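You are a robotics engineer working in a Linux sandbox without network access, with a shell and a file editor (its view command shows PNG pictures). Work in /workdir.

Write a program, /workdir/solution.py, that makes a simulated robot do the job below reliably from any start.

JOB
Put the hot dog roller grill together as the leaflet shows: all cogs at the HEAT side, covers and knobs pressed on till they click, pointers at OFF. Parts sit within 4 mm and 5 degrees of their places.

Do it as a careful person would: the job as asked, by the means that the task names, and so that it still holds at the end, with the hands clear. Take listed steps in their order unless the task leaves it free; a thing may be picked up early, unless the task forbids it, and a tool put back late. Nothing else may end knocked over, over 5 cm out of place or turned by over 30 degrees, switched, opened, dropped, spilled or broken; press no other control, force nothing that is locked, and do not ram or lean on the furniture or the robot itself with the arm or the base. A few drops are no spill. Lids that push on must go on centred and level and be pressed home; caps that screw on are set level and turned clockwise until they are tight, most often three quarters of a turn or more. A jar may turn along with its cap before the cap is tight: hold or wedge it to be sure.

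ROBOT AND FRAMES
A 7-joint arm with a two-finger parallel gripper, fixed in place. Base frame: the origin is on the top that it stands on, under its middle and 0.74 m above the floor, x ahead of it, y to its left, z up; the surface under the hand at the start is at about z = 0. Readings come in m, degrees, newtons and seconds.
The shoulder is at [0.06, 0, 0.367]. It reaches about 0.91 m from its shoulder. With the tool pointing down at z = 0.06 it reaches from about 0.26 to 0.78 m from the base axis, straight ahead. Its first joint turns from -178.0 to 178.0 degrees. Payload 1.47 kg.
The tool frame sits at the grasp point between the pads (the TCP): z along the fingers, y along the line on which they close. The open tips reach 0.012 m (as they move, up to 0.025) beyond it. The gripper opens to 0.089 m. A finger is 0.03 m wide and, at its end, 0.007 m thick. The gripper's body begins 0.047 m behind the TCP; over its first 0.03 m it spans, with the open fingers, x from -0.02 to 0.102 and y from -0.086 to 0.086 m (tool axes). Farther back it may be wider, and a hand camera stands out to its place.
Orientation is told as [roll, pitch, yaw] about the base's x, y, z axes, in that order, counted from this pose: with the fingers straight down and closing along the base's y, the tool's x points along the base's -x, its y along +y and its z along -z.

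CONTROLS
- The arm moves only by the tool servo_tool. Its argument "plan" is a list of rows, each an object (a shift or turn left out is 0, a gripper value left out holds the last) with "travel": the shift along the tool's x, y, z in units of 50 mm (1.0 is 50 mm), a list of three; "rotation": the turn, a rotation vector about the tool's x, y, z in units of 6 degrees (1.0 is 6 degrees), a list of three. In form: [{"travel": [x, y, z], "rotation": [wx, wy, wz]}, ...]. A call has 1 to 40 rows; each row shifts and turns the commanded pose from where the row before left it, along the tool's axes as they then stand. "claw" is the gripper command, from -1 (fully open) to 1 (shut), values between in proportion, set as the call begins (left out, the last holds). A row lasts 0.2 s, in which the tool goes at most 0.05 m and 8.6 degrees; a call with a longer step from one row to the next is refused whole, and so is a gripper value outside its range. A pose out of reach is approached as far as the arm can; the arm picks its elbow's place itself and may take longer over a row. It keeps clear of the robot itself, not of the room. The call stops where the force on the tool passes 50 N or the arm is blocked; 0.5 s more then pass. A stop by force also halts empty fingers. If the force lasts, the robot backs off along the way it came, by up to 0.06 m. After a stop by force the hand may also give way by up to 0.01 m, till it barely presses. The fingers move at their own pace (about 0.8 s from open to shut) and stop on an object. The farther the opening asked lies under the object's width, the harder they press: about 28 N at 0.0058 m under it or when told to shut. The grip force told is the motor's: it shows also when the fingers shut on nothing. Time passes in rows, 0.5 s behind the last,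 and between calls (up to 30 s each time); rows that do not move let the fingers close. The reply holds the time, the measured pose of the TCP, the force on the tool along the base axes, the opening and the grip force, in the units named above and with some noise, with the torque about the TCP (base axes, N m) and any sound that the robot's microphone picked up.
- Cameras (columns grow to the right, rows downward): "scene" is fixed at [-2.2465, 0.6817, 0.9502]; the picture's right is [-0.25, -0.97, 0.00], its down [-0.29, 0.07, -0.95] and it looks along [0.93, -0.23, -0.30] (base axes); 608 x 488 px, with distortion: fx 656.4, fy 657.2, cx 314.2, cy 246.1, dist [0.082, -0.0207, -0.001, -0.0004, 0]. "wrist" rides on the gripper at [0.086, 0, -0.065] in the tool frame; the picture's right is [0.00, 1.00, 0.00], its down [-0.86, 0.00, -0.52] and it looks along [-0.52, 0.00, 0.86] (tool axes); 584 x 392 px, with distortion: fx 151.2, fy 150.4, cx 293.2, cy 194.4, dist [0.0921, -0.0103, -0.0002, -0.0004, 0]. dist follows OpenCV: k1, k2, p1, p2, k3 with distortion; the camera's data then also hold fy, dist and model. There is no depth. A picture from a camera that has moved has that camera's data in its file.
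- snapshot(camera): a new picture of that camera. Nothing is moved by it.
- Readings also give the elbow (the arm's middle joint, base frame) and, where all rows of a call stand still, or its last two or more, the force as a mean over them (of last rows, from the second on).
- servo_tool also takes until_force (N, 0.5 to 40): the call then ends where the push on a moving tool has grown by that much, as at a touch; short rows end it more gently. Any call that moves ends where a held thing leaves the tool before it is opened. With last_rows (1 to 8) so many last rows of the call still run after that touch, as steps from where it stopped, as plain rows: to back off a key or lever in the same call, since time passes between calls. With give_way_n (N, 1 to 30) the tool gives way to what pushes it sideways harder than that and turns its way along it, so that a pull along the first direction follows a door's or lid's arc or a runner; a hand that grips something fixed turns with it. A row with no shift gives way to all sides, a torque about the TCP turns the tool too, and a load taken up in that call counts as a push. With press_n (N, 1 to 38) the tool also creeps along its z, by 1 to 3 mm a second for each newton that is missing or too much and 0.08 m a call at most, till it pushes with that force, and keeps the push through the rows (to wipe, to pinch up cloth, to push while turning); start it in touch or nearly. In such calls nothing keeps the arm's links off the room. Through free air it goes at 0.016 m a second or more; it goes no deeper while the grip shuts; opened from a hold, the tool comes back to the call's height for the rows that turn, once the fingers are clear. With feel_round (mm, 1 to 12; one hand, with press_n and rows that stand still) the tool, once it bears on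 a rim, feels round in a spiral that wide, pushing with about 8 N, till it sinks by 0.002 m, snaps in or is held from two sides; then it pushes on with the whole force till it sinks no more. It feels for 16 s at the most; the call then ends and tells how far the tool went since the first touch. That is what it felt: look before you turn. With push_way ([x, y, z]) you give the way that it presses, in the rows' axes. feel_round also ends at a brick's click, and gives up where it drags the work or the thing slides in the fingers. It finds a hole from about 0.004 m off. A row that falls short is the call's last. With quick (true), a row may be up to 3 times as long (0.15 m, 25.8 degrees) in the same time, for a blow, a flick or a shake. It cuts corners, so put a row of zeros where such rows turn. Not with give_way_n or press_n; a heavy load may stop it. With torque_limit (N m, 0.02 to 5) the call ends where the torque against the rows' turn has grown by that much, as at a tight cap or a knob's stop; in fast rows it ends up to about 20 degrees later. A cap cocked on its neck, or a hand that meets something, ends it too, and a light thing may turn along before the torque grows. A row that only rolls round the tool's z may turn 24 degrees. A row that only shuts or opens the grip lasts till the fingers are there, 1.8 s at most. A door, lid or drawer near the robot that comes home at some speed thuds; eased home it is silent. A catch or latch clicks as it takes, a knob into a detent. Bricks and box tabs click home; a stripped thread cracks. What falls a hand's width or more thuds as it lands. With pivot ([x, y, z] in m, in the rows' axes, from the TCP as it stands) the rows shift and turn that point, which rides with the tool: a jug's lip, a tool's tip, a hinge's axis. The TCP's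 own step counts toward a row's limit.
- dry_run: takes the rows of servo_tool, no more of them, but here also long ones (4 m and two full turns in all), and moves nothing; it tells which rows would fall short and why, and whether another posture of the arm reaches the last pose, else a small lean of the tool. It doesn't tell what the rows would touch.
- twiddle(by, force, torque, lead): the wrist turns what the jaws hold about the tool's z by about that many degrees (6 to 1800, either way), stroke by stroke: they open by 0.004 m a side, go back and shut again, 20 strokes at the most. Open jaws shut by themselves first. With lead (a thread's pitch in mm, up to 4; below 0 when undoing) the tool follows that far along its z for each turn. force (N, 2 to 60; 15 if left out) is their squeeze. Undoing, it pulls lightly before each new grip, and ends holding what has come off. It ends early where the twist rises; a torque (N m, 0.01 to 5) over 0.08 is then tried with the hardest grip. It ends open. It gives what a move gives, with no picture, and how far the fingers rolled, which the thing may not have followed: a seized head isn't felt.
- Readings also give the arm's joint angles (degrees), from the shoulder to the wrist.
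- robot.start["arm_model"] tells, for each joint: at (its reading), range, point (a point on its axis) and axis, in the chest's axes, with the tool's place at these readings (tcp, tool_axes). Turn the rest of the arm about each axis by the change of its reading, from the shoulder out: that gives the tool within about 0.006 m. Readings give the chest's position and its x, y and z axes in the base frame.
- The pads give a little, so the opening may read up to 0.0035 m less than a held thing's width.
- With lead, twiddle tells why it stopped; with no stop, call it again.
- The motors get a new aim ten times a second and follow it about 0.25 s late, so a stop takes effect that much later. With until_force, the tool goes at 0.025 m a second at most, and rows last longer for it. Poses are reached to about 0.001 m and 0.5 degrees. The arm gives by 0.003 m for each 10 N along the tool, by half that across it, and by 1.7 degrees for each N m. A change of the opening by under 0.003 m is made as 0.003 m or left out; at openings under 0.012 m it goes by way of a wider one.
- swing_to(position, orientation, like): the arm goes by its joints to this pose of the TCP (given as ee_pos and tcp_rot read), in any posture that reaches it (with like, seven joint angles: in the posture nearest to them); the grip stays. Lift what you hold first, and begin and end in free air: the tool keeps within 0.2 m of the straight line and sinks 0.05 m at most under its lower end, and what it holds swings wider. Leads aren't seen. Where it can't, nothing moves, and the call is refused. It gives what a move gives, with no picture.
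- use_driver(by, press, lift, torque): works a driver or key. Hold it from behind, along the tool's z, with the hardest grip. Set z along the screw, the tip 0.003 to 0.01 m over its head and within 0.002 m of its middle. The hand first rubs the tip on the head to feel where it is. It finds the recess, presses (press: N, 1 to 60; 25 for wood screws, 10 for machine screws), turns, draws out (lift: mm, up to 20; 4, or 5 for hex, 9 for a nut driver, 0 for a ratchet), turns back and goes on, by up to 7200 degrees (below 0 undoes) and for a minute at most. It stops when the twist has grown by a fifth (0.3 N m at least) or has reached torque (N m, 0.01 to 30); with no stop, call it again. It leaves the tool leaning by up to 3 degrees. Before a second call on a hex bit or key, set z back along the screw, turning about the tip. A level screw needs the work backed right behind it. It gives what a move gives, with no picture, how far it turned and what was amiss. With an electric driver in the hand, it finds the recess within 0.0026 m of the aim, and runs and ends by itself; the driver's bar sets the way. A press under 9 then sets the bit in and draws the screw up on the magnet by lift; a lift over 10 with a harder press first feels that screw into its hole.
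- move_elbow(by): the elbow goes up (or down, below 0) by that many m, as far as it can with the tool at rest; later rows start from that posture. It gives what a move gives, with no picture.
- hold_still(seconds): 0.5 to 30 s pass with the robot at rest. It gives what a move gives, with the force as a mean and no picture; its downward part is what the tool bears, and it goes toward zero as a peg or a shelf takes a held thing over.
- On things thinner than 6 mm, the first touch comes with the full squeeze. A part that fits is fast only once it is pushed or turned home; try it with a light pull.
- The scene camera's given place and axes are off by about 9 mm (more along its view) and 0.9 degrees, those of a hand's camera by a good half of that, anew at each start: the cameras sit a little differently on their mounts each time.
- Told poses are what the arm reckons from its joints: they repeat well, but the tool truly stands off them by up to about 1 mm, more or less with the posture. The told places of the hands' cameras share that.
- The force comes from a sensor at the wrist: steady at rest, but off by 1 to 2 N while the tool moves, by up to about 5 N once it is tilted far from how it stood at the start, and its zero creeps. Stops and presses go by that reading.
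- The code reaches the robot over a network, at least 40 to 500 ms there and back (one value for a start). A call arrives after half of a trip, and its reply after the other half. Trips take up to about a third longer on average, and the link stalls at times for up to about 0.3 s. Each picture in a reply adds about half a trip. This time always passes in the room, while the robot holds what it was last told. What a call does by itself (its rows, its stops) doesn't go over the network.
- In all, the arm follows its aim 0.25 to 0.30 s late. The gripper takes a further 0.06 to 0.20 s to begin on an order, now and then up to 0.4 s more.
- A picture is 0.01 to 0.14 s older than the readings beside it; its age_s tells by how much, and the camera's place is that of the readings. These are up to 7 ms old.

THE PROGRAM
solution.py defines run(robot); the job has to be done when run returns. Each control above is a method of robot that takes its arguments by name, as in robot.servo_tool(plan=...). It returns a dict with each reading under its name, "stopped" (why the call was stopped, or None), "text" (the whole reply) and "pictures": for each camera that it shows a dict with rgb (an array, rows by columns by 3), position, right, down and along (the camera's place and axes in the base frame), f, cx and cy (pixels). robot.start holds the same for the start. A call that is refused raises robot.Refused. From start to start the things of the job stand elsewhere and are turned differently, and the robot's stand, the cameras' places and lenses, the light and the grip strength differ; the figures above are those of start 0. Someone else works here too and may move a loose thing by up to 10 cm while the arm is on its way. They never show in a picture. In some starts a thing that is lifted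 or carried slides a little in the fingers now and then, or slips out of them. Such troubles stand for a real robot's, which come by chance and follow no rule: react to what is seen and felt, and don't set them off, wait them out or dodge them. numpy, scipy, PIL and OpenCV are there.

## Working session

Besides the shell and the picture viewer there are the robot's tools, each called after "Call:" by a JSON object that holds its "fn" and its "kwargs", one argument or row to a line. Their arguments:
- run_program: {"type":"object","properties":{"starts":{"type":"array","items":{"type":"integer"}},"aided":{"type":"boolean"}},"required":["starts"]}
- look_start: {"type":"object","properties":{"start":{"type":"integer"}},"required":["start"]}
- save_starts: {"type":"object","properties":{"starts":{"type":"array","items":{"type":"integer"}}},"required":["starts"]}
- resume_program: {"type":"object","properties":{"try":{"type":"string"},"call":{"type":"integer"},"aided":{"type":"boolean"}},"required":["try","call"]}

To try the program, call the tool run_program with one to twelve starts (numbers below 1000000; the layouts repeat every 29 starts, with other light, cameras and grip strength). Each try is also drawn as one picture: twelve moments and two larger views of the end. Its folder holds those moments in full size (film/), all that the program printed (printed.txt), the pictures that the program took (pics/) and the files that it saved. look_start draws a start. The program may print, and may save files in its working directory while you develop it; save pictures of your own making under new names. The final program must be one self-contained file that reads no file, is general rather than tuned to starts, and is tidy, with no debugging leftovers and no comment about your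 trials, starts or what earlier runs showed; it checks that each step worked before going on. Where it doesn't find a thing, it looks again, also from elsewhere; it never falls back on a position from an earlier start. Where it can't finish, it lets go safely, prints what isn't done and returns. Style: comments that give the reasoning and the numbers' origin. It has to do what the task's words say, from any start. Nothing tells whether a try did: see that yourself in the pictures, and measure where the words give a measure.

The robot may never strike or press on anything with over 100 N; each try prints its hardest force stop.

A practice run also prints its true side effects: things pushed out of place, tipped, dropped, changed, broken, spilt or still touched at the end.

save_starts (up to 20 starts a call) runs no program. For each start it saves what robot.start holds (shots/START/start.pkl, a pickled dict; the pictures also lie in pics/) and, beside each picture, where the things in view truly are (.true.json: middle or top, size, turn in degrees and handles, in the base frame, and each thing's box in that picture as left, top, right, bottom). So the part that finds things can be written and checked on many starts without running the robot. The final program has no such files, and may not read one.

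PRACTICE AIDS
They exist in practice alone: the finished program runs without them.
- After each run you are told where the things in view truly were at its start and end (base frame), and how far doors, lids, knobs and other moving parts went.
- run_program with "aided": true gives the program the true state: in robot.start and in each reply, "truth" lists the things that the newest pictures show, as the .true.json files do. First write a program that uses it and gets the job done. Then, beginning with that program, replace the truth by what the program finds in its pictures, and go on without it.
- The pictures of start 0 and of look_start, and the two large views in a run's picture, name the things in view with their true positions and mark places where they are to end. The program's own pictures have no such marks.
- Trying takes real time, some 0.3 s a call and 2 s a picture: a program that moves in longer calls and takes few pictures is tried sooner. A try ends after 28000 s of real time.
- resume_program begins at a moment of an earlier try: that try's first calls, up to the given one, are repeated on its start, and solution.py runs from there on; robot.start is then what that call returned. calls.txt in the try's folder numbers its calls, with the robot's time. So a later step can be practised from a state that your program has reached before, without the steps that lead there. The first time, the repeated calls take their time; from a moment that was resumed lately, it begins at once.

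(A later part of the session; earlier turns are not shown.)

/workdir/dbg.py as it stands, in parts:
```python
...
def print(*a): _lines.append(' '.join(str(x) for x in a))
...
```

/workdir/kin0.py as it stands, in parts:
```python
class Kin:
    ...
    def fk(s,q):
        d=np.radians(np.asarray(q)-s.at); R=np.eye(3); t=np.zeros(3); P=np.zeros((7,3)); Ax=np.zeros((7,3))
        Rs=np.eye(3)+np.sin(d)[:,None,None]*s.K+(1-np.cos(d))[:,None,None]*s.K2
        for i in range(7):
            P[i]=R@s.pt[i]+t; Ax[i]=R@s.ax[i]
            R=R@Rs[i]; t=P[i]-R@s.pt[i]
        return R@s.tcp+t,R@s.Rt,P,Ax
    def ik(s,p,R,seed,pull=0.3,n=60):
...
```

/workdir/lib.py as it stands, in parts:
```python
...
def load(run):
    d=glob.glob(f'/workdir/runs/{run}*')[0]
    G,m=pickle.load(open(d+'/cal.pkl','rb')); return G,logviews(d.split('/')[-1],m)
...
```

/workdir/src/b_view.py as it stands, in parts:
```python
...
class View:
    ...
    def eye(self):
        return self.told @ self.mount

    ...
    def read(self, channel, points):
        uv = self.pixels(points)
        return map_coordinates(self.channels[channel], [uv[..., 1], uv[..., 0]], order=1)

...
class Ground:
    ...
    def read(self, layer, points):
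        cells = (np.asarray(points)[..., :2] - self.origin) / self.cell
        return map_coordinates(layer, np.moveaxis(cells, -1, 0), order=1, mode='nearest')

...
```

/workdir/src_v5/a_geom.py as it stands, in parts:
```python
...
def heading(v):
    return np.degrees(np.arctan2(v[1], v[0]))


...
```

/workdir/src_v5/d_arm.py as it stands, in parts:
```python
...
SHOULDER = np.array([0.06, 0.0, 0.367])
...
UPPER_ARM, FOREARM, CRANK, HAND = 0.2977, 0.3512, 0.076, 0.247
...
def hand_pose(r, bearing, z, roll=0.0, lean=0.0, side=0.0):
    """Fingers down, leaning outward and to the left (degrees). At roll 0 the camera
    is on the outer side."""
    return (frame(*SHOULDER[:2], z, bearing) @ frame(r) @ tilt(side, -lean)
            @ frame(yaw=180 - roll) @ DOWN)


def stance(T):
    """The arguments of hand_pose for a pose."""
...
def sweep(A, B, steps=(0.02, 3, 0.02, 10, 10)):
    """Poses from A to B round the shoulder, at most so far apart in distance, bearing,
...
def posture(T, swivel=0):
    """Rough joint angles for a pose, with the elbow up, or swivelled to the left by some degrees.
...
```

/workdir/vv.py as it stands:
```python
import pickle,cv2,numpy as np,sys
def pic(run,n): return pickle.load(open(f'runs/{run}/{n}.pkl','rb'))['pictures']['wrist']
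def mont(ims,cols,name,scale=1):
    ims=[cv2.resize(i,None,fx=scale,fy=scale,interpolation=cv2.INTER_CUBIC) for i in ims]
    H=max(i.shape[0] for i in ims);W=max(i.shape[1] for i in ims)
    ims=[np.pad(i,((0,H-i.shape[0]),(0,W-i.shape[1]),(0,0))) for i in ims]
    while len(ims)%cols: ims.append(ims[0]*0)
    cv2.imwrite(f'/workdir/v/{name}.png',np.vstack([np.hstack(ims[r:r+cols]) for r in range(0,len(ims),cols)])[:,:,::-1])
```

```bash
cd /workdir && grep -n -B22 -A12 -m1 "fell short" runs/039_start151/trace.txt | cut -c1-330;  grep -n -B22 -A12 -m1 "fell short" runs/039_start164/trace.txt | cut -c1-330
```

```text
544-  #411 swing  t769 [378.1 67.4 182.8] [0.1 -0.2 -48.1] F[0.7 -0.1 0.3] M[-0.01 0.10 -0.02] g40.0 q[35 -14 -24 157 -10 36 -112]  
545-  #412 swing  t770 [378.0 67.5 182.8] [0.1 -0.2 -48.1] F[0.8 -0.2 0.4] M[0.00 0.12 -0.02] g40.0 q[46 -15 -36 157 -15 36 -108]  
546-  #413 servo plan=7 t772 [256.0 41.5 189.6] [0.1 -0.3 -48.1] F[0.7 -0.2 0.2] M[0.01 0.11 -0.02] g40.0 q[30 -52 -26 179 -26 53 -102]  
547-  #414 servo plan=3 t774 [256.1 41.5 189.6] [0.1 -0.2 -48.1] F[0.7 -0.1 0.1] M[0.00 0.11 -0.02] g40.0 q[30 -52 -26 179 -26 53 -102]  
548-  #415 snap
549-  local grill [-0.   0.3 -0. ] -0.0 1.0 210
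550-    fitted 0.71 [2.2]
551-  RESULT control knob True [-0.2  0.4  0. ] -3.8 TRUE[0.2 -0.1 -0.4] yaw-3.5 tilt0
552-== control knob 9
553-  #416 servo plan=4 t781 [255.6 41.8 210.3] [-8.7 4.9 -48.5] F[0.6 0.1 0.2] M[-0.04 0.09 -0.02] g40.0 q[37 -43 -27 168 -20 63 -104]  
554-  #417 swing  t782 [255.6 41.8 210.4] [-8.7 4.9 -48.5] F[0.6 0.2 0.3] M[-0.06 0.09 -0.02] g40.0 q[44 -46 -35 168 -25 65 -98]  
555-  #418 servo plan=9 t785 [216.6 78.3 195.3] [-4.3 -5.2 -89.9] F[0.8 0.1 0.4] M[-0.03 0.12 -0.02] g40.0 q[40 -52 -15 177 -16 61 -50]  
556-  #419 servo plan=9 t787 [173.0 99.9 181.0] [0.3 -14.9 -132.0] F[0.7 0.0 0.2] M[-0.02 0.10 -0.03] g40.0 q[42 -43 2 176 -0 62 -5]  
557-  #420 servo plan=3 t789 [173.1 100.0 181.0] [0.2 -14.8 -132.0] F[0.8 0.0 0.3] M[-0.02 0.11 -0.04] g40.0 q[42 -43 2 176 -0 62 -5]  
558-  #421 snap
559-  refind [ 0.2 -0.1 -0. ] -0.8 1.0 0.71 TRUE[-0.1 -0.3 -0.4] yaw1.0 tilt0
560-  plan park [0.15 41.43 0.08 -6.35 -14.91 -1.66] [0.31 74.39 0.03 29.39 -13.07 7.36]
561-  #422 servo plan=1 claw=0.01 t793 [173.1 99.9 181.0] [0.2 -14.8 -132.5] F[0.8 0.0 0.4] M[-0.02 0.10 -0.04] g44.0 q[42 -43 2 176 -0 62 -4]  
562-  #423 servo plan=5 t794 [172.5 99.8 121.9] [0.2 -15.0 -132.5] F[0.9 0.0 0.4] M[-0.03 0.12 -0.04] g44.0 q[41 -26 3 180 -0 41 -4]  {'out of reach, approached as far as the arm can': "row 3 (row 3: the arm would meet the robot's body; short by 0.005 m and 0.0 degrees)"}
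563-  #424 move_ by=-0.08 t797 [172.5 99.9 122.0] [0.2 -14.9 -132.5] F[0.9 0.1 0.4] M[-0.04 0.11 -0.04] g44.0 q[42 -26 2 180 -1 41 -4]  
564-  #425 servo plan=3 t798 [172.5 100.0 120.8] [0.2 -14.9 -132.5] F[0.9 0.1 0.5] M[-0.04 0.11 -0.04] g44.0 q[42 -25 2 180 -1 40 -4]  {'out of reach, approached as far as the arm can': "row 1 (row 1: the arm would meet the robot's body; short by 0.005 m and 0.0 degrees)"}
565-  #426 move_ by=-0.08 t801 [172.7 100.2 120.8] [0.2 -14.9 -132.5] F[0.9 0.0 0.4] M[-0.03 0.11 -0.04] g44.0 q[43 -25 -0 180 -2 40 -2]  
566:Trouble with the control knob: the arm fell short.
567-== control knob 9
568-  survey False [(0.23, -7.0, 80.0), (0.23, 29.0, -100.0), (0.23, 53.0, -100.0), (0.23, 77.0, -100.0)]
569-  #427 servo plan=5 t803 [173.2 99.8 140.9] [-1.3 -24.9 -131.5] F[0.6 0.1 0.2] M[-0.04 0.07 -0.05] g44.0 q[44 -19 -1 170 -2 53 -4]  
570-  #428 servo plan=4 t804 [173.3 99.6 174.4] [-1.3 -24.9 -131.5] F[0.6 0.3 0.2] M[-0.07 0.08 -0.03] g44.0 q[43 -27 -1 169 -2 63 -4]  
571-  #429 swing  t807 [291.2 -29.0 219.6] [0.1 0.1 92.8] F[0.7 0.0 0.4] M[-0.02 0.11 -0.02] g44.0 q[-8 -42 1 171 0 52 80]  
572-  #430 servo plan=3 t808 [291.2 -28.7 219.6] [0.1 0.1 93.0] F[0.8 0.1 0.6] M[-0.04 0.12 -0.01] g44.0 q[-8 -42 1 171 0 52 80]  
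573-  #431 snap
574-  #432 swing  t811 [289.2 44.7 220.5] [0.0 -0.1 -158.8] F[0.9 0.0 0.7] M[-0.02 0.14 -0.02] g44.0 q[11 -42 0 171 0 52 -10]  
575-  #433 swing  t814 [264.1 112.7 220.2] [0.0 0.2 -51.0] F[0.8 -0.1 0.5] M[-0.01 0.13 -0.02] g44.0 q[29 -43 -0 171 0 52 -100]  
576-  #434 servo plan=3 t815 [264.2 112.6 220.3] [0.0 0.2 -51.1] F[0.8 -0.1 0.5] M[0.00 0.12 -0.02] g44.0 q[29 -43 -0 171 0 52 -100]  
577-  #435 snap
578-  #436 swing  t817 [200.1 186.1 220.1] [0.0 -0.2 -26.9] F[0.9 -0.1 0.4] M[0.01 0.13 -0.02] g44.0 q[53 -43 -0 171 -0 52 -100]  
476-  #349 swing  t607 [210.1 -199.4 85.9] [-0.1 -17.0 77.9] F[-0.5 -0.2 -0.1] M[0.08 -0.08 -0.03] g30.0 q[-77 4 18 162 22 28 22]  
477-  #350 swing  t608 [240.0 -133.5 85.8] [0.1 -16.9 94.1] F[-0.5 -0.2 0.1] M[0.02 -0.09 -0.03] g30.0 q[-68 1 26 166 25 28 20]  
478-  #351 swing  t610 [247.0 -69.4 85.9] [0.0 -17.2 110.4] F[-0.7 -0.4 -0.3] M[0.07 -0.11 -0.04] g30.0 q[-19 -3 -7 171 26 27 19]  
479-  #352 servo plan=6 t612 [245.9 -69.4 161.4] [0.0 -17.2 110.3] F[-0.8 -0.4 -0.4] M[0.08 -0.12 -0.05] g30.0 q[-25 -26 -6 171 11 49 31]  
480-  #353 swing  t613 [246.6 -68.8 161.2] [0.0 -16.7 110.4] F[-1.1 -0.3 0.0] M[0.04 -0.16 -0.05] g30.0 q[-11 -28 -23 171 0 48 39]  
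481-  #354 swing  t614 [247.0 -69.1 161.8] [0.0 -16.7 110.4] F[-0.9 -0.3 0.2] M[0.04 -0.14 -0.05] g30.0 q[3 -32 -41 171 -13 49 49]  
482-  #355 servo plan=7 t616 [210.2 24.4 161.4] [0.0 -17.2 140.4] F[-0.5 -0.2 0.1] M[0.03 -0.09 -0.02] g30.0 q[17 -44 -30 179 -13 56 45]  
483-  #356 servo plan=8 until=8 t618 [210.3 25.0 134.1] [0.0 -17.2 140.4] F[-0.4 -0.1 -0.2] M[0.02 -0.07 -0.01] g30.0 q[19 -34 -33 180 -12 45 43]  
484-  #357 snap
485-  grip [0. 0. 0.] [-0.  0.  0.] 1.0 TRUE[1.5 -0.3 -0.1] yaw0.6 tilt0
486-  local grill [-0.2  0.3  0.1] -0.16 0.91 104
487-  #358 servo plan=3 t620 [210.4 25.9 131.3] [0.0 -17.2 140.4] F[-0.5 -0.2 -0.1] M[0.05 -0.07 -0.02] g30.0 q[20 -34 -33 181 -12 44 43]  
488-  #359 servo plan=30 until=6 give_=2 t626 [210.3 25.3 82.4] [0.1 -17.3 140.3] F[-1.2 -0.1 1.2] M[-0.01 -0.04 -0.01] g30.0 q[37 -12 -45 180 2 23 31] stopped in row 27: TOUCH 
489-  touch at [0.1 0.  1.1] 0.4
490-  #360 servo plan=10 press=14 push_=[0.29737487407778607, -0.0016663711060199843, 0.9547593453193103] give_=3 t628 [210.4 25.1 79.0] [0.1 -16.4 140.0] F[-4.7 -0.6 8.2] M[-0.16 -0.50 -0.10] g30.0 q[39 -11 -45 181 4 21 31] stopped in row 7: the force on the tool passed its limit at 54 N (the readings are from after the stop) {
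491-  #361 servo plan=10 press=20 push_=[0.28234145684287637, -0.0016743178915673979, 0.9593125134216898] give_=3 t629 [210.7 25.1 78.0] [0.0 -15.0 139.1] F[-5.9 -1.0 9.2] M[-0.15 -0.47 -0.20] g30.4 q[38 -11 -44 182 3 18 33] stopped in row 3: the force on the tool passed its limit at 52 N (the readings are from after the stop) {
492-  #362 servo plan=10 press=26 push_=[0.2588190451025207, 1.3877787807814457e-17, 0.9659258262890681] give_=3 t629 [211.0 25.0 78.0] [-0.2 -14.7 139.0] F[-1.7 -1.5 2.0] M[-0.03 -0.16 -0.05] g30.4 q[37 -11 -44 182 3 18 33] stopped in row 1: the force on the tool passed its limit at 50 N (the readings are from after the stop) {
493-  #363 servo plan=1 claw=0.1 t630 [210.9 24.9 77.9] [0.2 -14.6 138.8] F[-3.1 -1.5 3.9] M[0.01 -0.31 -0.10] g40.5 q[37 -11 -43 182 3 18 34]  {'heard': 'snap', 'stops so far': '3, the hardest at 54 N'}
494-  #364 servo plan=7 t631 [210.9 25.0 78.0] [0.2 -14.6 138.8] F[-3.0 -1.2 3.9] M[-0.02 -0.30 -0.10] g40.5 q[37 -11 -43 182 3 18 34]  {'out of reach, approached as far as the arm can': 'row 1 (row 1: joint 4 at its end (1 is at the shoulder); short by 0.009 m and 0.0 degrees)', 'stops so far': '3, the hardest at 54 N'}
495-  #365 move_ by=-0.08 t632 [210.9 25.0 78.0] [0.2 -14.6 138.8] F[-3.0 -1.3 3.9] M[0.00 -0.31 -0.11] g40.5 q[37 -11 -43 182 3 18 34]  {'out of reach, approached as far as the arm can': 'row 1', 'stops so far': '3, the hardest at 54 N'}
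496-  #366 servo plan=7 t633 [211.0 25.0 78.0] [0.2 -14.6 138.8] F[-3.0 -1.3 3.8] M[0.00 -0.30 -0.11] g40.5 q[37 -11 -43 182 3 18 34]  {'out of reach, approached as far as the arm can': 'row 1 (row 1: joint 4 at its end (1 is at the shoulder); short by 0.009 m and 0.0 degrees)', 'stops so far': '3, the hardest at 54 N'}
497-  #367 move_ by=-0.08 t634 [211.0 25.0 78.0] [0.2 -14.6 138.8] F[-2.9 -1.2 3.7] M[-0.01 -0.29 -0.10] g40.5 q[37 -11 -43 182 3 18 34]  {'out of reach, approached as far as the arm can': 'row 1', 'stops so far': '3, the hardest at 54 N'}
498:Trouble with the control knob: the arm fell short.
499-== control knob 10
500-  #368 servo plan=5 t635 [210.4 25.0 98.2] [8.1 -21.0 136.6] F[-0.5 -0.1 -0.4] M[0.03 -0.06 -0.02] g40.5 q[35 -12 -39 174 -0 36 40]  {'stops so far': '3, the hardest at 54 N'}
501-  #369 servo plan=5 t637 [210.6 24.6 175.1] [8.2 -21.0 136.6] F[-0.4 -0.3 -0.1] M[0.05 -0.07 -0.04] g40.5 q[24 -36 -30 172 -10 62 50]  {'stops so far': '3, the hardest at 54 N'}
502-  #370 swing  t639 [315.1 116.7 279.9] [0.0 0.2 -155.4] F[0.1 -0.8 0.1] M[0.13 0.00 -0.01] g40.5 q[36 -37 -10 157 -7 60 6]  {'stops so far': '3, the hardest at 54 N'}
503-  #371 servo plan=3 t640 [314.9 116.3 279.7] [-0.1 0.2 -155.5] F[0.0 -1.0 0.1] M[0.17 0.00 -0.01] g40.5 q[36 -37 -10 157 -7 60 6]  {'stops so far': '3, the hardest at 54 N'}
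504-  #372 snap
505-  refind grill [-0.4  0.2  0. ] 0.93
506-  survey False [(0.33, 17.0, 80.0), (0.33, 29.0, -10.0), (0.23, 29.0, -100.0), (0.23, 41.0, -100.0)]
507-  #373 swing  t643 [378.7 97.0 219.7] [0.1 0.1 116.9] F[0.1 -0.7 0.0] M[0.11 0.01 0.00] g40.5 q[17 -17 -0 154 -0 43 80]  {'stops so far': '3, the hardest at 54 N'}
508-  #374 servo plan=3 t644 [378.8 97.5 219.7] [0.0 0.1 117.1] F[0.1 -0.8 0.1] M[0.13 0.01 0.00] g40.5 q[18 -17 -0 153 -0 43 80]  {'stops so far': '3, the hardest at 54 N'}
509-  #375 snap
510-  #376 swing  t647 [351.4 161.2 219.9] [-0.1 0.2 -141.0] F[0.5 -0.9 0.1] M[0.14 0.06 0.00] g40.5 q[30 -17 -1 154 -0 43 -10]  {'stops so far': '3, the hardest at 54 N'}
```

```bash
cd /workdir && cat kin0.py | head -50; python3 -c "
import pickle
d=pickle.load(open('shots/9/start.pkl','rb')); m=d['arm_model']
import pprint; pprint.pprint(m,width=170)
print(d['joint angles'],d['chest position'],d['chest axes'])
"
```

```text
class Kin:
    def __init__(s,start):
        m=start['arm_model']
        C=np.array(start['chest axes']).T; c=np.array(start['chest position'])
        s.at=np.array(m['at']); s.lim=np.array(m['range'])
        s.pt=np.array(m['point'])@C.T+c; s.ax=np.array(m['axis'])@C.T; s.ax/=np.linalg.norm(s.ax,axis=1)[:,None]
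        s.tcp=C@m['tcp']+c; s.Rt=C@np.array(m['tool_axes']).T
        s.K=np.array([np.cross(np.eye(3),a) for a in s.ax]); s.K2=s.K@s.K
    def fk(s,q):
        d=np.radians(np.asarray(q)-s.at); R=np.eye(3); t=np.zeros(3); P=np.zeros((7,3)); Ax=np.zeros((7,3))
        Rs=np.eye(3)+np.sin(d)[:,None,None]*s.K+(1-np.cos(d))[:,None,None]*s.K2
        for i in range(7):
            P[i]=R@s.pt[i]+t; Ax[i]=R@s.ax[i]
            R=R@Rs[i]; t=P[i]-R@s.pt[i]
        return R@s.tcp+t,R@s.Rt,P,Ax
    def ik(s,p,R,seed,pull=0.3,n=60):
        q=np.array(seed,float)
        for i in range(n):
            a,B,P,Ax=s.fk(q)
            e=np.r_[p-a,0.3*Rot.from_matrix(R@B.T).as_rotvec()]
            J=np.vstack([np.cross(Ax,a-P).T,0.3*Ax.T])
            Ji=J.T@np.linalg.inv(J@J.T+1e-5*np.eye(6))
            dq=np.degrees(Ji@e)
            if i<n-10: dq+=pull*(np.eye(7)-Ji@J)@(seed-q)
            q=np.clip(q+dq*min(1,15/np.abs(dq).max()),s.lim[:,0]+2,s.lim[:,1]-2)
        return q,np.linalg.norm(e)
{'at': [91.11, -37.63, -64.76, 120.55, -34.12, 79.75, -141.16],
 'axis': [[0.0, 0.0, 1.0],
          [-0.9998, -0.0193, 0.0],
          [0.0118, -0.6104, 0.792],
          [-0.4401, 0.708, 0.5523],
          [0.7673, 0.616, -0.1783],
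          [-0.626, 0.7798, 0.0004],
          [-0.0006, 0.0001, -1.0]],
 'point': [[0.06, 0.0, 0.0],
           [0.06, 0.0, 0.0],
           [0.0635, -0.1789, 0.2321],
           [0.1106, -0.1602, 0.2458],
           [0.4095, 0.024, 0.2478],
           [0.4095, 0.024, 0.2478],
           [0.4687, 0.0716, 0.1508]],
 'range': [[-175.0, 175.0], [-116.0, 118.0], [-175.0, 175.0], [-3.0, 181.0], [-175.0, 175.0], [-95.0, 178.0], [-175.0, 175.0]],
 'slides': [False, False, False, False, False, False, False],
 'tcp': [0.4686, 0.0716, 0.001],
 'tool_axes': [[-1.0, 0.0015, 0.0006], [0.0015, 1.0, 0.0001], [-0.0006, 0.0001, -1.0]]}
[91.1, -37.6, -64.8, 120.5, -34.1, 79.8, -141.2] [0.0002, -0.0, 0.367] [[1.0, 0.0, 0.0], [0.0, 1.0, 0.0], [0.0, 0.0, 1.0]]
```

```bash
cd /workdir && cat > t42.py <<'E'
from lib import *
Rot=Rotation
exec(open('kin0.py').read())
K=Kin(pickle.load(open('shots/9/start.pkl','rb')))
K.lim[:]=[[-400,400],[-140,140],[-400,400],[-3,225],[-400,400],[-140,180],[-400,400]]
def family(T,seed):
    q,e=K.ik(T[:3,3],T[:3,:3],np.array(seed,float),0,100)
    if e>1e-4: return []
    out=[q]; last=None
    for i in range(110):
        a,B,P,Ax=K.fk(q); J=np.vstack([np.cross(Ax,a-P).T,0.3*Ax.T]); n=np.linalg.svd(J)[2][-1]
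        if last is None: n*=np.sign(n[4]) 
        elif n@last<0: n=-n
        last=n; q,e=K.ik(T[:3,3],T[:3,:3],q+8*n,0,8); out.append(q)
    return out
if __name__=='__main__':
  for r,z,lean in ((0.115,0.08,-12),(0.115,0.17,-12),(0.15,0.08,0),(0.15,0.03,0),(0.15,0.2,0)):
    T=hand_pose(r,0,z,0,lean); print(r,z,lean,posture(T).round())
    for seed in ([0,20,0,160,180,-30,-180],):
        for q in family(T,seed)[:50:4]:
            a,B,P,Ax=K.fk(q); print('   ',q.round().astype(int),'elbow',P[3].round(2),'j6',P[5].round(2))
E
python3 t42.py
```

```text
0.115 0.08 -12 [  0. -19.   0. 189.   0.  22.   0.]
    [   0   15    0  159  180  -18 -180] elbow [0.19 0.   0.64] j6 [ 0.3  -0.    0.31]
    [  15   15  -19  159  193  -19 -197] elbow [0.19 0.01 0.64] j6 [ 0.3  -0.02  0.31]
    [  29   17  -38  161  205  -20 -214] elbow [0.18 0.03 0.64] j6 [ 0.29 -0.04  0.31]
    [  42   20  -55  163  219  -22 -232] elbow [0.18 0.05 0.63] j6 [ 0.27 -0.06  0.31]
    [  54   27  -70  166  235  -27 -250] elbow [0.19 0.09 0.62] j6 [ 0.25 -0.07  0.32]
    [  63   41  -79  170  250  -39 -266] elbow [0.2  0.16 0.58] j6 [ 0.23 -0.08  0.32]
    [  69   61  -80  171  262  -58 -274] elbow [0.2  0.23 0.5 ] j6 [ 0.22 -0.08  0.32]
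    [  74   83  -77  172  270  -80 -276] elbow [0.19 0.27 0.39] j6 [ 0.22 -0.08  0.32]
    [  80  104  -72  171  277 -101 -274] elbow [0.16 0.27 0.28] j6 [ 0.22 -0.08  0.32]
    [  88  124  -66  170  286 -121 -269] elbow [0.12 0.23 0.18] j6 [ 0.23 -0.08  0.32]
    [  97  138  -58  168  295 -135 -261] elbow [0.08 0.18 0.13] j6 [ 0.24 -0.07  0.32]
    [  97  138  -58  168  295 -135 -261] elbow [0.08 0.18 0.13] j6 [ 0.24 -0.07  0.32]
    [  97  138  -58  168  295 -135 -261] elbow [0.08 0.18 0.13] j6 [ 0.24 -0.07  0.32]
0.115 0.17 -12 [  0. -64.   0. 186.   0.  70.   0.]
    [   0   -7    0  160  180  -39 -180] elbow [0.07 0.   0.66] j6 [ 0.3 -0.   0.4]
    [ -23   -8   21  160  184  -39 -186] elbow [0.07 0.01 0.66] j6 [ 0.3  -0.01  0.4 ]
    [ -46  -10   41  160  189  -40 -193] elbow [0.08 0.03 0.66] j6 [ 0.3  -0.02  0.4 ]
    [ -67  -16   58  161  198  -41 -206] elbow [0.08 0.07 0.66] j6 [ 0.29 -0.03  0.4 ]
    [ -81  -28   66  163  211  -46 -225] elbow [0.09 0.13 0.63] j6 [ 0.28 -0.05  0.4 ]
    [ -91  -45   70  166  224  -55 -245] elbow [0.11 0.19 0.59] j6 [ 0.26 -0.07  0.4 ]
    [ -98  -64   72  169  235  -69 -261] elbow [0.14 0.25 0.51] j6 [ 0.24 -0.08  0.41]
    [-103  -85   74  171  242  -87 -274] elbow [0.17 0.27 0.4 ] j6 [ 0.22 -0.08  0.41]
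    [-108 -107   77  174  246 -106 -285] elbow [0.19 0.25 0.29] j6 [ 0.21 -0.07  0.42]
    [-112 -130   78  176  247 -126 -296] elbow [0.19 0.2  0.19] j6 [ 0.19 -0.07  0.42]
    [-113 -138   79  177  246 -133 -301] elbow [0.19 0.17 0.16] j6 [ 0.19 -0.07  0.42]
    [-113 -138   79  177  246 -133 -301] elbow [0.19 0.17 0.16] j6 [ 0.19 -0.07  0.42]
    [-113 -138   79  177  246 -133 -301] elbow [0.19 0.17 0.16] j6 [ 0.19 -0.07  0.42]
0.15 0.08 0 [  0. -15.   0. 191.   0.   4.   0.]
    [   0    8    0  163  180  -10 -180] elbow [ 0.15 -0.    0.65] j6 [ 0.29 -0.    0.33]
    [  12    8  -18  163  194  -10 -199] elbow [0.15 0.   0.65] j6 [ 0.28 -0.03  0.33]
    [  24    8  -36  165  207  -10 -218] elbow [0.15 0.01 0.65] j6 [ 0.27 -0.05  0.33]
    [  37    8  -55  167  220  -11 -237] elbow [0.14 0.01 0.65] j6 [ 0.25 -0.06  0.33]
    [  51   10  -73  170  234  -11 -254] elbow [0.14 0.02 0.65] j6 [ 0.23 -0.07  0.33]
    [  63   14  -87  174  249  -15 -273] elbow [0.14 0.04 0.65] j6 [ 0.21 -0.08  0.33]
    [  68   29  -89  177  265  -29 -286] elbow [0.16 0.11 0.62] j6 [ 0.19 -0.07  0.33]
    [  70   50  -84  177  273  -50 -286] elbow [0.19 0.2  0.55] j6 [ 0.19 -0.07  0.33]
    [  73   72  -79  176  280  -72 -283] elbow [0.19 0.26 0.45] j6 [ 0.19 -0.07  0.33]
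    [  78   94  -74  175  286  -93 -277] elbow [0.17 0.27 0.33] j6 [ 0.2  -0.08  0.33]
    [  84  115  -69  173  294 -112 -269] elbow [0.14 0.25 0.23] j6 [ 0.21 -0.08  0.33]
    [  93  133  -62  171  305 -128 -256] elbow [0.1  0.2  0.15] j6 [ 0.23 -0.07  0.33]
    [  96  138  -60  170  309 -133 -251] elbow [0.09 0.18 0.13] j6 [ 0.23 -0.07  0.33]
0.15 0.03 0 [  0.  23.   0. 184.   0. -27.   0.]
    [   0   21    0  160  180    1 -180] elbow [ 0.22 -0.    0.62] j6 [ 0.29 -0.    0.28]
    [ -10   21    2  161  197    2 -205] elbow [ 0.21 -0.03  0.62] j6 [ 0.28 -0.03  0.28]
    [ -23   21    6  163  212    4 -229] elbow [ 0.2  -0.05  0.62] j6 [ 0.26 -0.06  0.28]
    [ -41   21   17  166  225    8 -249] elbow [ 0.18 -0.09  0.62] j6 [ 0.24 -0.07  0.28]
    [ -61   23   32  169  234   15 -265] elbow [ 0.16 -0.12  0.62] j6 [ 0.22 -0.08  0.28]
    [ -83   29   46  172  240   24 -278] elbow [ 0.12 -0.17  0.61] j6 [ 0.2  -0.08  0.28]
    [-103   41   56  174  242   38 -290] elbow [ 0.06 -0.22  0.57] j6 [ 0.18 -0.07  0.28]
    [-119   58   58  177  240   56 -302] elbow [-0.03 -0.25  0.5 ] j6 [ 0.17 -0.06  0.28]
    [-133   75   54  179  234   74 -314] elbow [-0.11 -0.24  0.41] j6 [ 0.16 -0.06  0.28]
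    [-147   89   43  181  223   90 -326] elbow [-0.17 -0.19  0.33] j6 [ 0.15 -0.04  0.28]
    [-161   97   28  183  208  100 -339] elbow [-0.2  -0.12  0.28] j6 [ 0.14 -0.03  0.28]
    [-173  101   10  184  190  105 -353] elbow [-0.21 -0.04  0.26] j6 [ 0.13 -0.01  0.28]
    [-186  101   -8  184  171  105 -366] elbow [-0.22  0.03  0.26] j6 [0.13 0.01 0.28]
0.15 0.2 0 [  0. -78.   0. 186.   0.  72.   0.]
    [   0  -20    0  161  180  -40 -180] elbow [0.01 0.   0.66] j6 [ 0.29 -0.    0.45]
    [ -22  -22   16  161  189  -40 -194] elbow [0.01 0.04 0.66] j6 [ 0.28 -0.02  0.45]
    [ -43  -26   31  162  199  -42 -209] elbow [0.02 0.08 0.65] j6 [ 0.28 -0.04  0.45]
    [ -62  -34   43  164  211  -47 -227] elbow [0.03 0.13 0.63] j6 [ 0.26 -0.06  0.45]
    [ -78  -46   51  166  223  -55 -245] elbow [0.06 0.19 0.59] j6 [ 0.24 -0.07  0.45]
    [ -90  -62   57  169  233  -69 -261] elbow [0.11 0.25 0.53] j6 [ 0.22 -0.07  0.45]
    [-101  -82   61  172  240  -86 -274] elbow [0.16 0.27 0.43] j6 [ 0.21 -0.08  0.45]
    [-110 -102   64  174  245 -105 -285] elbow [0.21 0.26 0.33] j6 [ 0.19 -0.07  0.45]
    [-120 -123   64  177  246 -124 -296] elbow [0.23 0.2  0.23] j6 [ 0.18 -0.07  0.45]
    [-128 -138   61  179  242 -138 -307] elbow [0.23 0.14 0.17] j6 [ 0.16 -0.06  0.45]
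    [-128 -138   61  179  242 -138 -307] elbow [0.23 0.14 0.17] j6 [ 0.16 -0.06  0.45]
    [-128 -138   61  179  242 -138 -307] elbow [0.23 0.14 0.17] j6 [ 0.16 -0.06  0.45]
    [-128 -138   61  179  242 -138 -307] elbow [0.23 0.14 0.17] j6 [ 0.16 -0.06  0.45]
```

```bash
cd /workdir && cat ex.sh; grep -h "RESULT control knob" runs/03[5-9]*/trace.txt | awk '{for(i=1;i<=NF;i++) if($i ~ /^TRUE/){e=$(i-1)}; t=$(NF-1); sub("yaw","",t); printf "%s/%s ", e, t}'; echo; cat > t43.py <<'E'
from t42 import *
K.lim[:]=[[-177,177],[-118,120],[-177,177],[-5,183],[-177,177],[-97,180],[-177,177]]
def flipped(T,s=1,q5=150):
    x, y, z = T[:3, 3] - HAND * T[:3, 2] - SHOULDER
    _, bearing, _, roll, lean, _ = stance(T)
    out,up=np.hypot(x, y) + CRANK * np.cos(np.radians(lean)), z + CRANK * np.sin(np.radians(lean))
    d=np.hypot(out,up)
    upper = heading([up, out]) - np.degrees(np.arccos((UPPER_ARM ** 2 + d ** 2 - FOREARM ** 2) / (2 * UPPER_ARM * d)))
    bend = np.degrees(np.arccos((d ** 2 - UPPER_ARM ** 2 - FOREARM ** 2) / (2 * UPPER_ARM * FOREARM)))
    return np.array([bearing,upper-10.2,0,bend+22.9,s*q5,-(167.2-lean-upper-bend),roll-s*q5])
for r,z,lean in ((0.28,0.2,0),(0.33,0.2,15),(0.38,0.2,25),(0.33,0.1,0),(0.33,0.06,0),(0.2,0.175,0),(0.13,0.175,-8),(0.13,0.08,-8),(0.17,0.03,0)):
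    T=hand_pose(r,0,z,30,lean)
    a,_=K.ik(T[:3,3],T[:3,:3],posture(T)); b,e=K.ik(T[:3,3],T[:3,:3],flipped(T))
    print(r,z,lean,a.round(),flipped(T).round(),b.round(),round(e,4))
    for f in (0.25,0.5,0.75):
        p,R,_,_=K.fk(a+(b-a)*f); M=np.eye(4); M[:3,:3]=R; M[:3,3]=p; print('     ',(p-T[:3,3]).round(3),stance(M)[3:].round())
E
python3 t43.py
```

```text
cd /workdir; cat src/[a-y]_*.py $1 dbg.py > solution.py; python3 -m py_compile solution.py
-0.9/0.1 -0.6/0.1 0.5/0.2 0.3/0.2 0.7/1.3 -0.1/1.3 0.3/-0.4 -0.1/0.6 0.1/-0.0 0.5/-0.0 -0.5/-0.4 -0.4/0.6 -0.5/-0.2 11.3/10.8 -0.4/-0.2 -0.8/-0.4 0.2/0.6 0.3/0.6 0.8/-0.4 -0.6/-0.4 -2.0/-1.4 -0.7/-0.2 0.2/-0.2 0.1/0.3 -0.6/0.3 1.5/0.4 0.6/0.4 -3.4/-2.3 0.0/1.7 0.8/0.7 2.5/0.7 -0.1/-0.3 -1.4/-1.9 1.3/1.1 -0.9/-0.9 -1.5/-0.9 -3.8/-3.5 -0.7/-0.3 -0.1/-0.3 
0.28 0.2 0 [ -0. -26.   0. 165.  -0.  41.  30.] [   0.    4.    0.  135.  150.  -41. -120.] [  -7.    4.    7.  135.  175.  -41. -149.] 0.0277
      [0.122 0.01  0.052] [25. 26. 13.]
      [ 0.165 -0.076  0.073] [18. 40.  7.]
      [ 0.095 -0.117  0.032] [15. 30. -7.]
0.33 0.2 15 [ -0. -23.   0. 168.  -0.  19.  30.] [   0.   -0.    0.  138.  150.  -27. -120.] [   0.   -0.   -0.  138.  175.  -27. -150.] 0.0306
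      [ 0.075 -0.029  0.045] [23. 30.  8.]
      [ 0.089 -0.093  0.057] [16. 38.  4.]
      [ 0.044 -0.105  0.027] [15. 32. -4.]
0.38 0.2 25 [ -0. -13.   0. 167.  -0.   1.  30.] [   0.    1.    0.  137.  150.  -17. -120.] [  -6.    1.    7.  137.  175.  -17. -149.] 0.025
      [ 0.041 -0.063  0.031] [21. 33.  2.]
      [ 0.034 -0.109  0.033] [15. 35.  0.]
      [ 0.005 -0.095  0.012] [16. 31. -2.]
0.33 0.1 0 [  0.   6.  -0. 158.  -0.  16.  30.] [   0.   25.    0.  126.  150.  -29. -120.] [ -13.   26.   17.  126.  165.  -29. -134.] 0.0
      [ 0.086 -0.025  0.022] [25. 15.  5.]
      [ 0.106 -0.079  0.029] [20. 23.  1.]
      [ 0.058 -0.088  0.011] [19. 17. -6.]
0.33 0.06 0 [  0.  16.  -0. 156.  -0.   8.  30.] [   0.   31.    0.  125.  150.  -24. -120.] [ -11.   32.   16.  126.  160.  -24. -129.] 0.0
      [ 0.07  -0.035  0.014] [24. 11.  2.]
      [ 0.083 -0.08   0.019] [19. 17. -1.]
      [ 0.044 -0.079  0.007] [19. 12. -6.]
0.2 0.175 0 [ -0. -46.  -0. 181.  -0.  45.  30.] [   0.   -6.    0.  152.  150.  -34. -120.] [  10.   -6.   -9.  152.  175.  -34. -148.] 0.0205
      [0.11  0.032 0.052] [28. 24. 17.]
      [ 0.159 -0.041  0.067] [20. 38. 13.]
      [ 0.098 -0.09   0.025] [14. 28. -1.]
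0.13 0.175 -8 [ -0. -67.  -0. 181.  -0.  69.  30.] [   0.  -10.    0.  160.  150.  -38. -120.] [  12.  -11.  -11.  160.  175.  -39. -146.] 0.0144
      [0.15  0.087 0.101] [31. 30. 23.]
      [0.228 0.009 0.112] [24. 47. 20.]
      [ 0.156 -0.075  0.032] [17. 32.  3.]
0.13 0.08 -8 [ -0. -24.   0. 181.  -0.  22.  30.] [   0.   12.    0.  159.  150.  -16. -120.] [ -12.   13.   17.  160.  169.  -16. -135.] 0.0
      [ 0.131 -0.015  0.048] [25.  9.  8.]
      [ 0.132 -0.058  0.035] [17. 14.  6.]
      [ 0.074 -0.069  0.011] [12.  9. -2.]
0.17 0.03 0 [  0.  21.  -0. 181.   0. -22.  30.] [   0.   22.    0.  156.  150.   -1. -120.] [   9.   22.    0.  158.  158.   -0. -118.] 0.0
      [ 0.015 -0.084  0.005] [  4.   2. -11.]
      [-0.011 -0.107  0.012] [ -5.   0. -14.]
      [-0.025 -0.07   0.009] [ 4. -4. -9.]
```

```bash
cd /workdir && cat > t43.py <<'E'
from t42 import *
K.lim[:]=[[-177,177],[-118,120],[-177,177],[-5,183],[-177,177],[-97,180],[-177,177]]
def lock(T,q,n=60):
    q=np.array(q,float); free=[0,1,2,3,5,6]
    for i in range(n):
        a,B,P,Ax=K.fk(q); p=T[:3,3]
        e=np.r_[p-a,0.3*Rot.from_matrix(T[:3,:3]@B.T).as_rotvec()]; J=np.vstack([np.cross(Ax,a-P).T,0.3*Ax.T])[:,free]
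        dq=np.degrees(J.T@np.linalg.solve(J@J.T+1e-5*np.eye(6),e)); q[free]+=dq*min(1,10/abs(dq).max())
    return q,np.linalg.norm(e)
def show(q):
    p,R,P,_=K.fk(q); M=np.eye(4); M[:3,:3]=R; M[:3,3]=p; s=stance(M); return f'{q.round().astype(int)} r{s[0]:.2f} b{s[1]:.0f} z{s[2]:.2f} roll,lean,side {s[3:].round()} elbow{P[3].round(2)}'
for r,z,lean in ((0.32,0.2,15),(0.36,0.2,25),(0.36,0.175,15),(0.36,0.14,10),(0.4,0.18,20)):
    T=hand_pose(r,0,z,0,lean)
    a,_=K.ik(T[:3,3],T[:3,:3],posture(T)); print(r,z,lean)
    for seed in ([-50,25,60,140,150,-30,-140],[60,-25,-50,140,150,-30,-140]):
        b,e=lock(T,seed)
        print('  ',round(e,4))
        for f in (0,0.25,0.5,0.75,1): print('     ',show(a+(b-a)*f))
    if r==0.36 and z==0.175:
        b,e=lock(T,[-50,25,60,140,150,-30,-140])
        for P in list(sweep(T,hand_pose(0.13,0,0.175,0,-5),(0.05,3,.02,10,10)))+[hand_pose(0.13,0,z,0,-5) for z in (0.15,0.12,0.1,0.08,0.05,0.03)]:
            b,e=lock(P,b); print('  in ',show(b),round(e,4))
E
python3 t43.py
```

```text
0.32 0.2 15
   0.0
      [  0 -25   0 170   0  20   0] r0.32 b0 z0.20 roll,lean,side [-0. 15.  0.] elbow[-0.02  0.    0.65]
      [-24 -16  26 163  37   8 -36] r0.38 b-5 z0.21 roll,lean,side [-8. 25.  1.] elbow[0.04 0.04 0.66]
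      [-48  -6  53 156  75  -5 -73] r0.41 b-10 z0.20 roll,lean,side [-13.  30.  -1.] elbow[0.09 0.03 0.66]
      [ -72    3   79  149  112  -17 -109] r0.38 b-11 z0.18 roll,lean,side [-11.  26.  -5.] elbow[ 0.12 -0.01  0.66]
      [ -95   12  106  142  150  -30 -146] r0.32 b0 z0.20 roll,lean,side [-0. 15.  0.] elbow[ 0.11 -0.05  0.66]
   0.0
      [  0 -25   0 170   0  20   0] r0.32 b0 z0.20 roll,lean,side [-0. 15.  0.] elbow[-0.02  0.    0.65]
      [ 21 -22 -18 163  37   8 -36] r0.40 b2 z0.25 roll,lean,side [-0. 31. 12.] elbow[ 0.01 -0.04  0.66]
      [ 42 -19 -37 156  75  -5 -73] r0.43 b-3 z0.26 roll,lean,side [-2. 39. 11.] elbow[ 0.04 -0.06  0.66]
      [  63  -16  -55  149  112  -17 -109] r0.39 b-7 z0.22 roll,lean,side [-3. 32.  3.] elbow[ 0.08 -0.06  0.66]
      [  85  -12  -74  142  150  -30 -146] r0.32 b-0 z0.20 roll,lean,side [-0. 15.  0.] elbow[ 0.11 -0.05  0.66]
0.36 0.2 25
   0.0
      [  0 -17   0 170   0   2   0] r0.36 b-0 z0.20 roll,lean,side [-0. 25.  0.] elbow[0.02 0.   0.66]
      [-29 -11  31 164  37  -3 -36] r0.40 b-8 z0.21 roll,lean,side [-10.  29.  -2.] elbow[0.06 0.03 0.66]
      [-57  -6  62 157  75  -8 -72] r0.40 b-13 z0.20 roll,lean,side [-14.  30.  -4.] elbow[0.1  0.03 0.66]
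      [ -86    0   92  150  112  -13 -109] r0.38 b-11 z0.18 roll,lean,side [-11.  27.  -3.] elbow[0.11 0.01 0.66]
      [-114    6  123  143  150  -17 -145] r0.36 b-0 z0.20 roll,lean,side [-0. 25.  0.] elbow[ 0.1  -0.02  0.66]
   0.0
      [  0 -17   0 170   0   2   0] r0.36 b-0 z0.20 roll,lean,side [-0. 25.  0.] elbow[0.02 0.   0.66]
      [ 16 -14 -14 164  37  -3 -36] r0.41 b-4 z0.23 roll,lean,side [-4. 32.  5.] elbow[ 0.04 -0.02  0.66]
      [ 33 -12 -28 157  75  -8 -72] r0.42 b-8 z0.23 roll,lean,side [-6. 35.  5.] elbow[ 0.06 -0.03  0.66]
      [  49   -9  -42  150  112  -13 -109] r0.39 b-8 z0.21 roll,lean,side [-6. 32.  2.] elbow[ 0.08 -0.03  0.66]
      [  66   -6  -57  143  150  -17 -145] r0.36 b-0 z0.20 roll,lean,side [-0. 25.  0.] elbow[ 0.1  -0.02  0.66]
0.36 0.175 15
   0.0
      [  0 -10   0 164   0  12   0] r0.36 b0 z0.17 roll,lean,side [-0. 15.  0.] elbow[0.06 0.   0.66]
      [-12  -5  15 156  37   2 -37] r0.42 b-4 z0.20 roll,lean,side [-6. 26.  3.] elbow[0.09 0.01 0.66]
      [-25   1  29 149  75  -7 -74] r0.45 b-9 z0.21 roll,lean,side [-10.  32.   0.] elbow[0.12 0.   0.66]
      [ -37    7   44  142  112  -17 -110] r0.42 b-10 z0.19 roll,lean,side [-9. 28. -4.] elbow[ 0.14 -0.02  0.65]
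      [ -49   13   59  135  150  -26 -147] r0.36 b0 z0.17 roll,lean,side [-0. 15.  0.] elbow[ 0.15 -0.04  0.65]
   0.0
      [  0 -10   0 164   0  12   0] r0.36 b0 z0.17 roll,lean,side [-0. 15.  0.] elbow[0.06 0.   0.66]
      [ 33 -11 -30 156  37   2 -37] r0.44 b-1 z0.24 roll,lean,side [-2. 31.  8.] elbow[ 0.07 -0.03  0.66]
      [ 65 -12 -61 149  75  -7 -74] r0.46 b-5 z0.25 roll,lean,side [-3. 37.  8.] elbow[ 0.09 -0.05  0.66]
      [  98  -12  -91  142  112  -17 -110] r0.42 b-7 z0.21 roll,lean,side [-3. 30.  2.] elbow[ 0.12 -0.06  0.65]
      [ 131  -13 -121  135  150  -26 -147] r0.36 b0 z0.17 roll,lean,side [-0. 15.  0.] elbow[ 0.15 -0.04  0.65]
  in  [ -49   13   59  135  150  -26 -147] r0.36 b-0 z0.17 roll,lean,side [-0. 15.  0.] elbow[ 0.15 -0.04  0.65] 0.0
  in  [ -70   13   80  141  150  -29 -146] r0.31 b-0 z0.17 roll,lean,side [-0. 11.  0.] elbow[ 0.13 -0.05  0.65] 0.0
  in  [ -89   14  100  147  150  -32 -145] r0.27 b-0 z0.18 roll,lean,side [0. 7. 0.] elbow[ 0.11 -0.06  0.65] 0.0
  in  [-102   18  114  153  150  -35 -142] r0.22 b-0 z0.17 roll,lean,side [0. 3. 0.] elbow[ 0.09 -0.08  0.65] 0.0
  in  [-109   22  123  159  150  -39 -140] r0.18 b-0 z0.17 roll,lean,side [ 0. -1.  0.] elbow[ 0.07 -0.09  0.65] 0.0
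  in  [-112   28  129  165  150  -43 -135] r0.13 b-0 z0.17 roll,lean,side [ 0. -5.  0.] elbow[ 0.06 -0.12  0.64] 0.0
  in  [-108   22  122  165  150  -35 -137] r0.13 b0 z0.15 roll,lean,side [ 0. -5.  0.] elbow[ 0.08 -0.09  0.65] 0.0
  in  [ -91   14  104  166  150  -26 -138] r0.13 b-0 z0.12 roll,lean,side [ 0. -5.  0.] elbow[ 0.11 -0.06  0.65] 0.0
  in  [ -66   11   79  165  150  -20 -138] r0.13 b-0 z0.10 roll,lean,side [ 0. -5.  0.] elbow[ 0.13 -0.04  0.65] 0.0
  in  [ -33   11   46  165  150  -14 -138] r0.13 b0 z0.08 roll,lean,side [ 0. -5.  0.] elbow[ 0.16 -0.02  0.65] 0.0
  in  [  -1   17   14  163  150   -6 -137] r0.13 b0 z0.05 roll,lean,side [ 0. -5.  0.] elbow[0.2  0.01 0.63] 0.0
  in  [  10   22    4  162  150   -1 -136] r0.13 b0 z0.03 roll,lean,side [ 0. -5.  0.] elbow[0.22 0.03 0.62] 0.0
0.36 0.14 10
   0.0
      [  0  -1   0 160   0  11   0] r0.36 b-0 z0.14 roll,lean,side [-0. 10.  0.] elbow[0.11 0.   0.66]
      [ -8   4  10 153  37   2 -37] r0.43 b-3 z0.17 roll,lean,side [-5. 22.  4.] elbow[ 0.13 -0.    0.66]
      [-15   9  20 146  75  -8 -74] r0.45 b-8 z0.17 roll,lean,side [-9. 28.  1.] elbow[ 0.16 -0.01  0.65]
      [ -23   14   29  138  112  -17 -111] r0.42 b-10 z0.15 roll,lean,side [-8. 24. -4.] elbow[ 0.18 -0.02  0.64]
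      [ -31   19   39  131  150  -27 -148] r0.36 b0 z0.14 roll,lean,side [-0. 10.  0.] elbow[ 0.19 -0.04  0.63]
   0.0
      [  0  -1   0 160   0  11   0] r0.36 b-0 z0.14 roll,lean,side [-0. 10.  0.] elbow[0.11 0.   0.66]
      [ 37  -6 -35 153  37   2 -37] r0.45 b-2 z0.23 roll,lean,side [-3. 30.  6.] elbow[ 0.09 -0.02  0.66]
      [ 75 -10 -70 146  75  -8 -74] r0.48 b-6 z0.26 roll,lean,side [-3. 39.  7.] elbow[ 0.1  -0.05  0.66]
      [ 112  -15 -106  138  112  -17 -111] r0.44 b-7 z0.20 roll,lean,side [-2. 30.  3.] elbow[ 0.14 -0.06  0.65]
      [ 149  -19 -141  131  150  -27 -148] r0.36 b-0 z0.14 roll,lean,side [-0. 10.  0.] elbow[ 0.19 -0.04  0.63]
0.4 0.18 20
   0.0
      [  0  -5   0 160   0   5   0] r0.40 b-0 z0.18 roll,lean,side [-0. 20.  0.] elbow[0.09 0.   0.66]
      [ -9   0  11 152  37  -2 -37] r0.46 b-4 z0.21 roll,lean,side [-6. 29.  2.] elbow[0.11 0.   0.66]
      [-18   4  22 145  75  -9 -74] r0.47 b-9 z0.22 roll,lean,side [-9. 34. -0.] elbow[ 0.13 -0.    0.66]
      [ -27    8   33  138  112  -16 -111] r0.44 b-9 z0.20 roll,lean,side [-8. 30. -3.] elbow[ 0.15 -0.01  0.65]
      [ -36   13   44  131  150  -22 -148] r0.40 b0 z0.18 roll,lean,side [-0. 20.  0.] elbow[ 0.16 -0.03  0.64]
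   0.0
      [  0  -5   0 160   0   5   0] r0.40 b-0 z0.18 roll,lean,side [-0. 20.  0.] elbow[0.09 0.   0.66]
      [ 36  -7 -34 152  37  -2 -37] r0.47 b-3 z0.25 roll,lean,side [-3. 34.  5.] elbow[ 0.08 -0.02  0.66]
      [ 72  -9 -68 145  75  -9 -74] r0.48 b-7 z0.26 roll,lean,side [-4. 40.  5.] elbow[ 0.1  -0.04  0.66]
      [ 108  -11 -102  138  112  -16 -111] r0.45 b-7 z0.22 roll,lean,side [-3. 33.  2.] elbow[ 0.13 -0.05  0.65]
      [ 144  -13 -136  131  150  -22 -148] r0.40 b0 z0.18 roll,lean,side [-0. 20.  0.] elbow[ 0.16 -0.03  0.64]
```

```bash
cd /workdir && cat > t44.py <<'E'
from t43 import *
print('-----')
for r,z,lean in ((0.32,0.2,15),(0.34,0.19,20)):
  T=hand_pose(r,0,z,0,lean); a,_=K.ik(T[:3,3],T[:3,:3],posture(T))
  for seed in ([-95,12,106,142,150,-30,-146],[85,-12,-74,142,150,-30,-146]):
    b=np.array(seed,float)
    for q5 in (140,130,120,110):
        b[4]=q5; b,e=lock(T,b); print(round(e,4),show(b))
        if q5==120:
            for f in (0.25,0.5,0.75): print('          ',show(a+(b-a)*f))
E
python3 t44.py | sed -n '/-----/,$p'
```

```text
-----
0.0 [ -91   17  105  144  140  -32 -135] r0.32 b-0 z0.20 roll,lean,side [-0. 15.  0.] elbow[ 0.11 -0.08  0.65]
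0.0 [ -88   24  105  146  130  -36 -124] r0.32 b0 z0.20 roll,lean,side [-0. 15.  0.] elbow[ 0.11 -0.1   0.64]
0.0 [ -84   32  105  148  120  -42 -115] r0.32 b-0 z0.20 roll,lean,side [-0. 15.  0.] elbow[ 0.12 -0.14  0.62]
           [-21 -11  26 165  30   4 -29] r0.37 b-2 z0.18 roll,lean,side [-7. 22.  0.] elbow[0.06 0.02 0.66]
           [-42   3  52 159  60 -11 -57] r0.39 b-4 z0.16 roll,lean,side [-9. 25. -1.] elbow[ 0.12 -0.    0.66]
           [-63  18  79 153  90 -27 -86] r0.37 b-4 z0.15 roll,lean,side [-6. 23. -3.] elbow[ 0.15 -0.07  0.64]
0.0 [ -80   44  104  149  110  -53 -106] r0.32 b-0 z0.20 roll,lean,side [-0. 15.  0.] elbow[ 0.14 -0.18  0.59]
0.0 [  89  -17  -75  144  140  -32 -135] r0.32 b0 z0.20 roll,lean,side [-0. 15.  0.] elbow[ 0.11 -0.08  0.65]
0.0 [  92  -24  -75  146  130  -36 -124] r0.32 b-0 z0.20 roll,lean,side [-0. 15.  0.] elbow[ 0.11 -0.1   0.64]
0.0 [  96  -32  -75  148  120  -42 -115] r0.32 b0 z0.20 roll,lean,side [-0. 15.  0.] elbow[ 0.12 -0.14  0.62]
           [ 24 -27 -19 165  30   4 -29] r0.41 b5 z0.29 roll,lean,side [ 1. 37. 11.] elbow[-0.01 -0.05  0.65]
           [ 48 -29 -38 159  60 -11 -57] r0.44 b1 z0.32 roll,lean,side [ 2. 48. 12.] elbow[ 0.01 -0.1   0.64]
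           [ 72 -30 -56 153  90 -27 -86] r0.42 b-2 z0.27 roll,lean,side [ 3. 40.  6.] elbow[ 0.06 -0.13  0.63]
0.0 [ 100  -44  -76  149  110  -53 -106] r0.32 b-0 z0.20 roll,lean,side [-0. 15.  0.] elbow[ 0.14 -0.18  0.59]
0.0 [ -93   11  105  145  140  -23 -134] r0.34 b0 z0.19 roll,lean,side [-0. 20.  0.] elbow[ 0.11 -0.05  0.66]
0.0 [ -90   15  105  147  130  -26 -123] r0.34 b-0 z0.19 roll,lean,side [-0. 20.  0.] elbow[ 0.11 -0.06  0.65]
0.0 [ -87   21  105  149  120  -30 -113] r0.34 b-0 z0.19 roll,lean,side [-0. 20.  0.] elbow[ 0.12 -0.09  0.65]
           [-22  -9  26 165  30  -1 -28] r0.38 b-4 z0.18 roll,lean,side [-7. 24. -1.] elbow[0.07 0.02 0.66]
           [-44   1  52 160  60 -11 -57] r0.39 b-6 z0.17 roll,lean,side [-10.  26.  -2.] elbow[0.12 0.   0.66]
           [-65  11  79 154  90 -20 -85] r0.37 b-6 z0.16 roll,lean,side [-7. 24. -3.] elbow[ 0.13 -0.04  0.65]
0.0 [ -84   29  104  151  110  -37 -104] r0.34 b0 z0.19 roll,lean,side [-0. 20.  0.] elbow[ 0.13 -0.13  0.63]
0.0 [  87  -11  -75  145  140  -23 -134] r0.34 b0 z0.19 roll,lean,side [-0. 20.  0.] elbow[ 0.11 -0.05  0.66]
0.0 [  90  -15  -75  147  130  -26 -123] r0.34 b0 z0.19 roll,lean,side [-0. 20.  0.] elbow[ 0.11 -0.06  0.65]
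0.0 [  93  -21  -75  149  120  -30 -113] r0.34 b0 z0.19 roll,lean,side [-0. 20.  0.] elbow[ 0.12 -0.09  0.65]
           [ 23 -20 -19 165  30  -1 -28] r0.40 b1 z0.25 roll,lean,side [-0. 34.  7.] elbow[ 0.02 -0.04  0.66]
           [ 46 -20 -38 160  60 -11 -57] r0.43 b-1 z0.26 roll,lean,side [-0. 40.  8.] elbow[ 0.04 -0.07  0.66]
           [ 70 -21 -56 154  90 -20 -85] r0.41 b-3 z0.24 roll,lean,side [-0. 35.  4.] elbow[ 0.07 -0.09  0.65]
0.0 [  96  -30  -76  151  110  -37 -104] r0.34 b-0 z0.19 roll,lean,side [-0. 20.  0.] elbow[ 0.13 -0.13  0.63]
```

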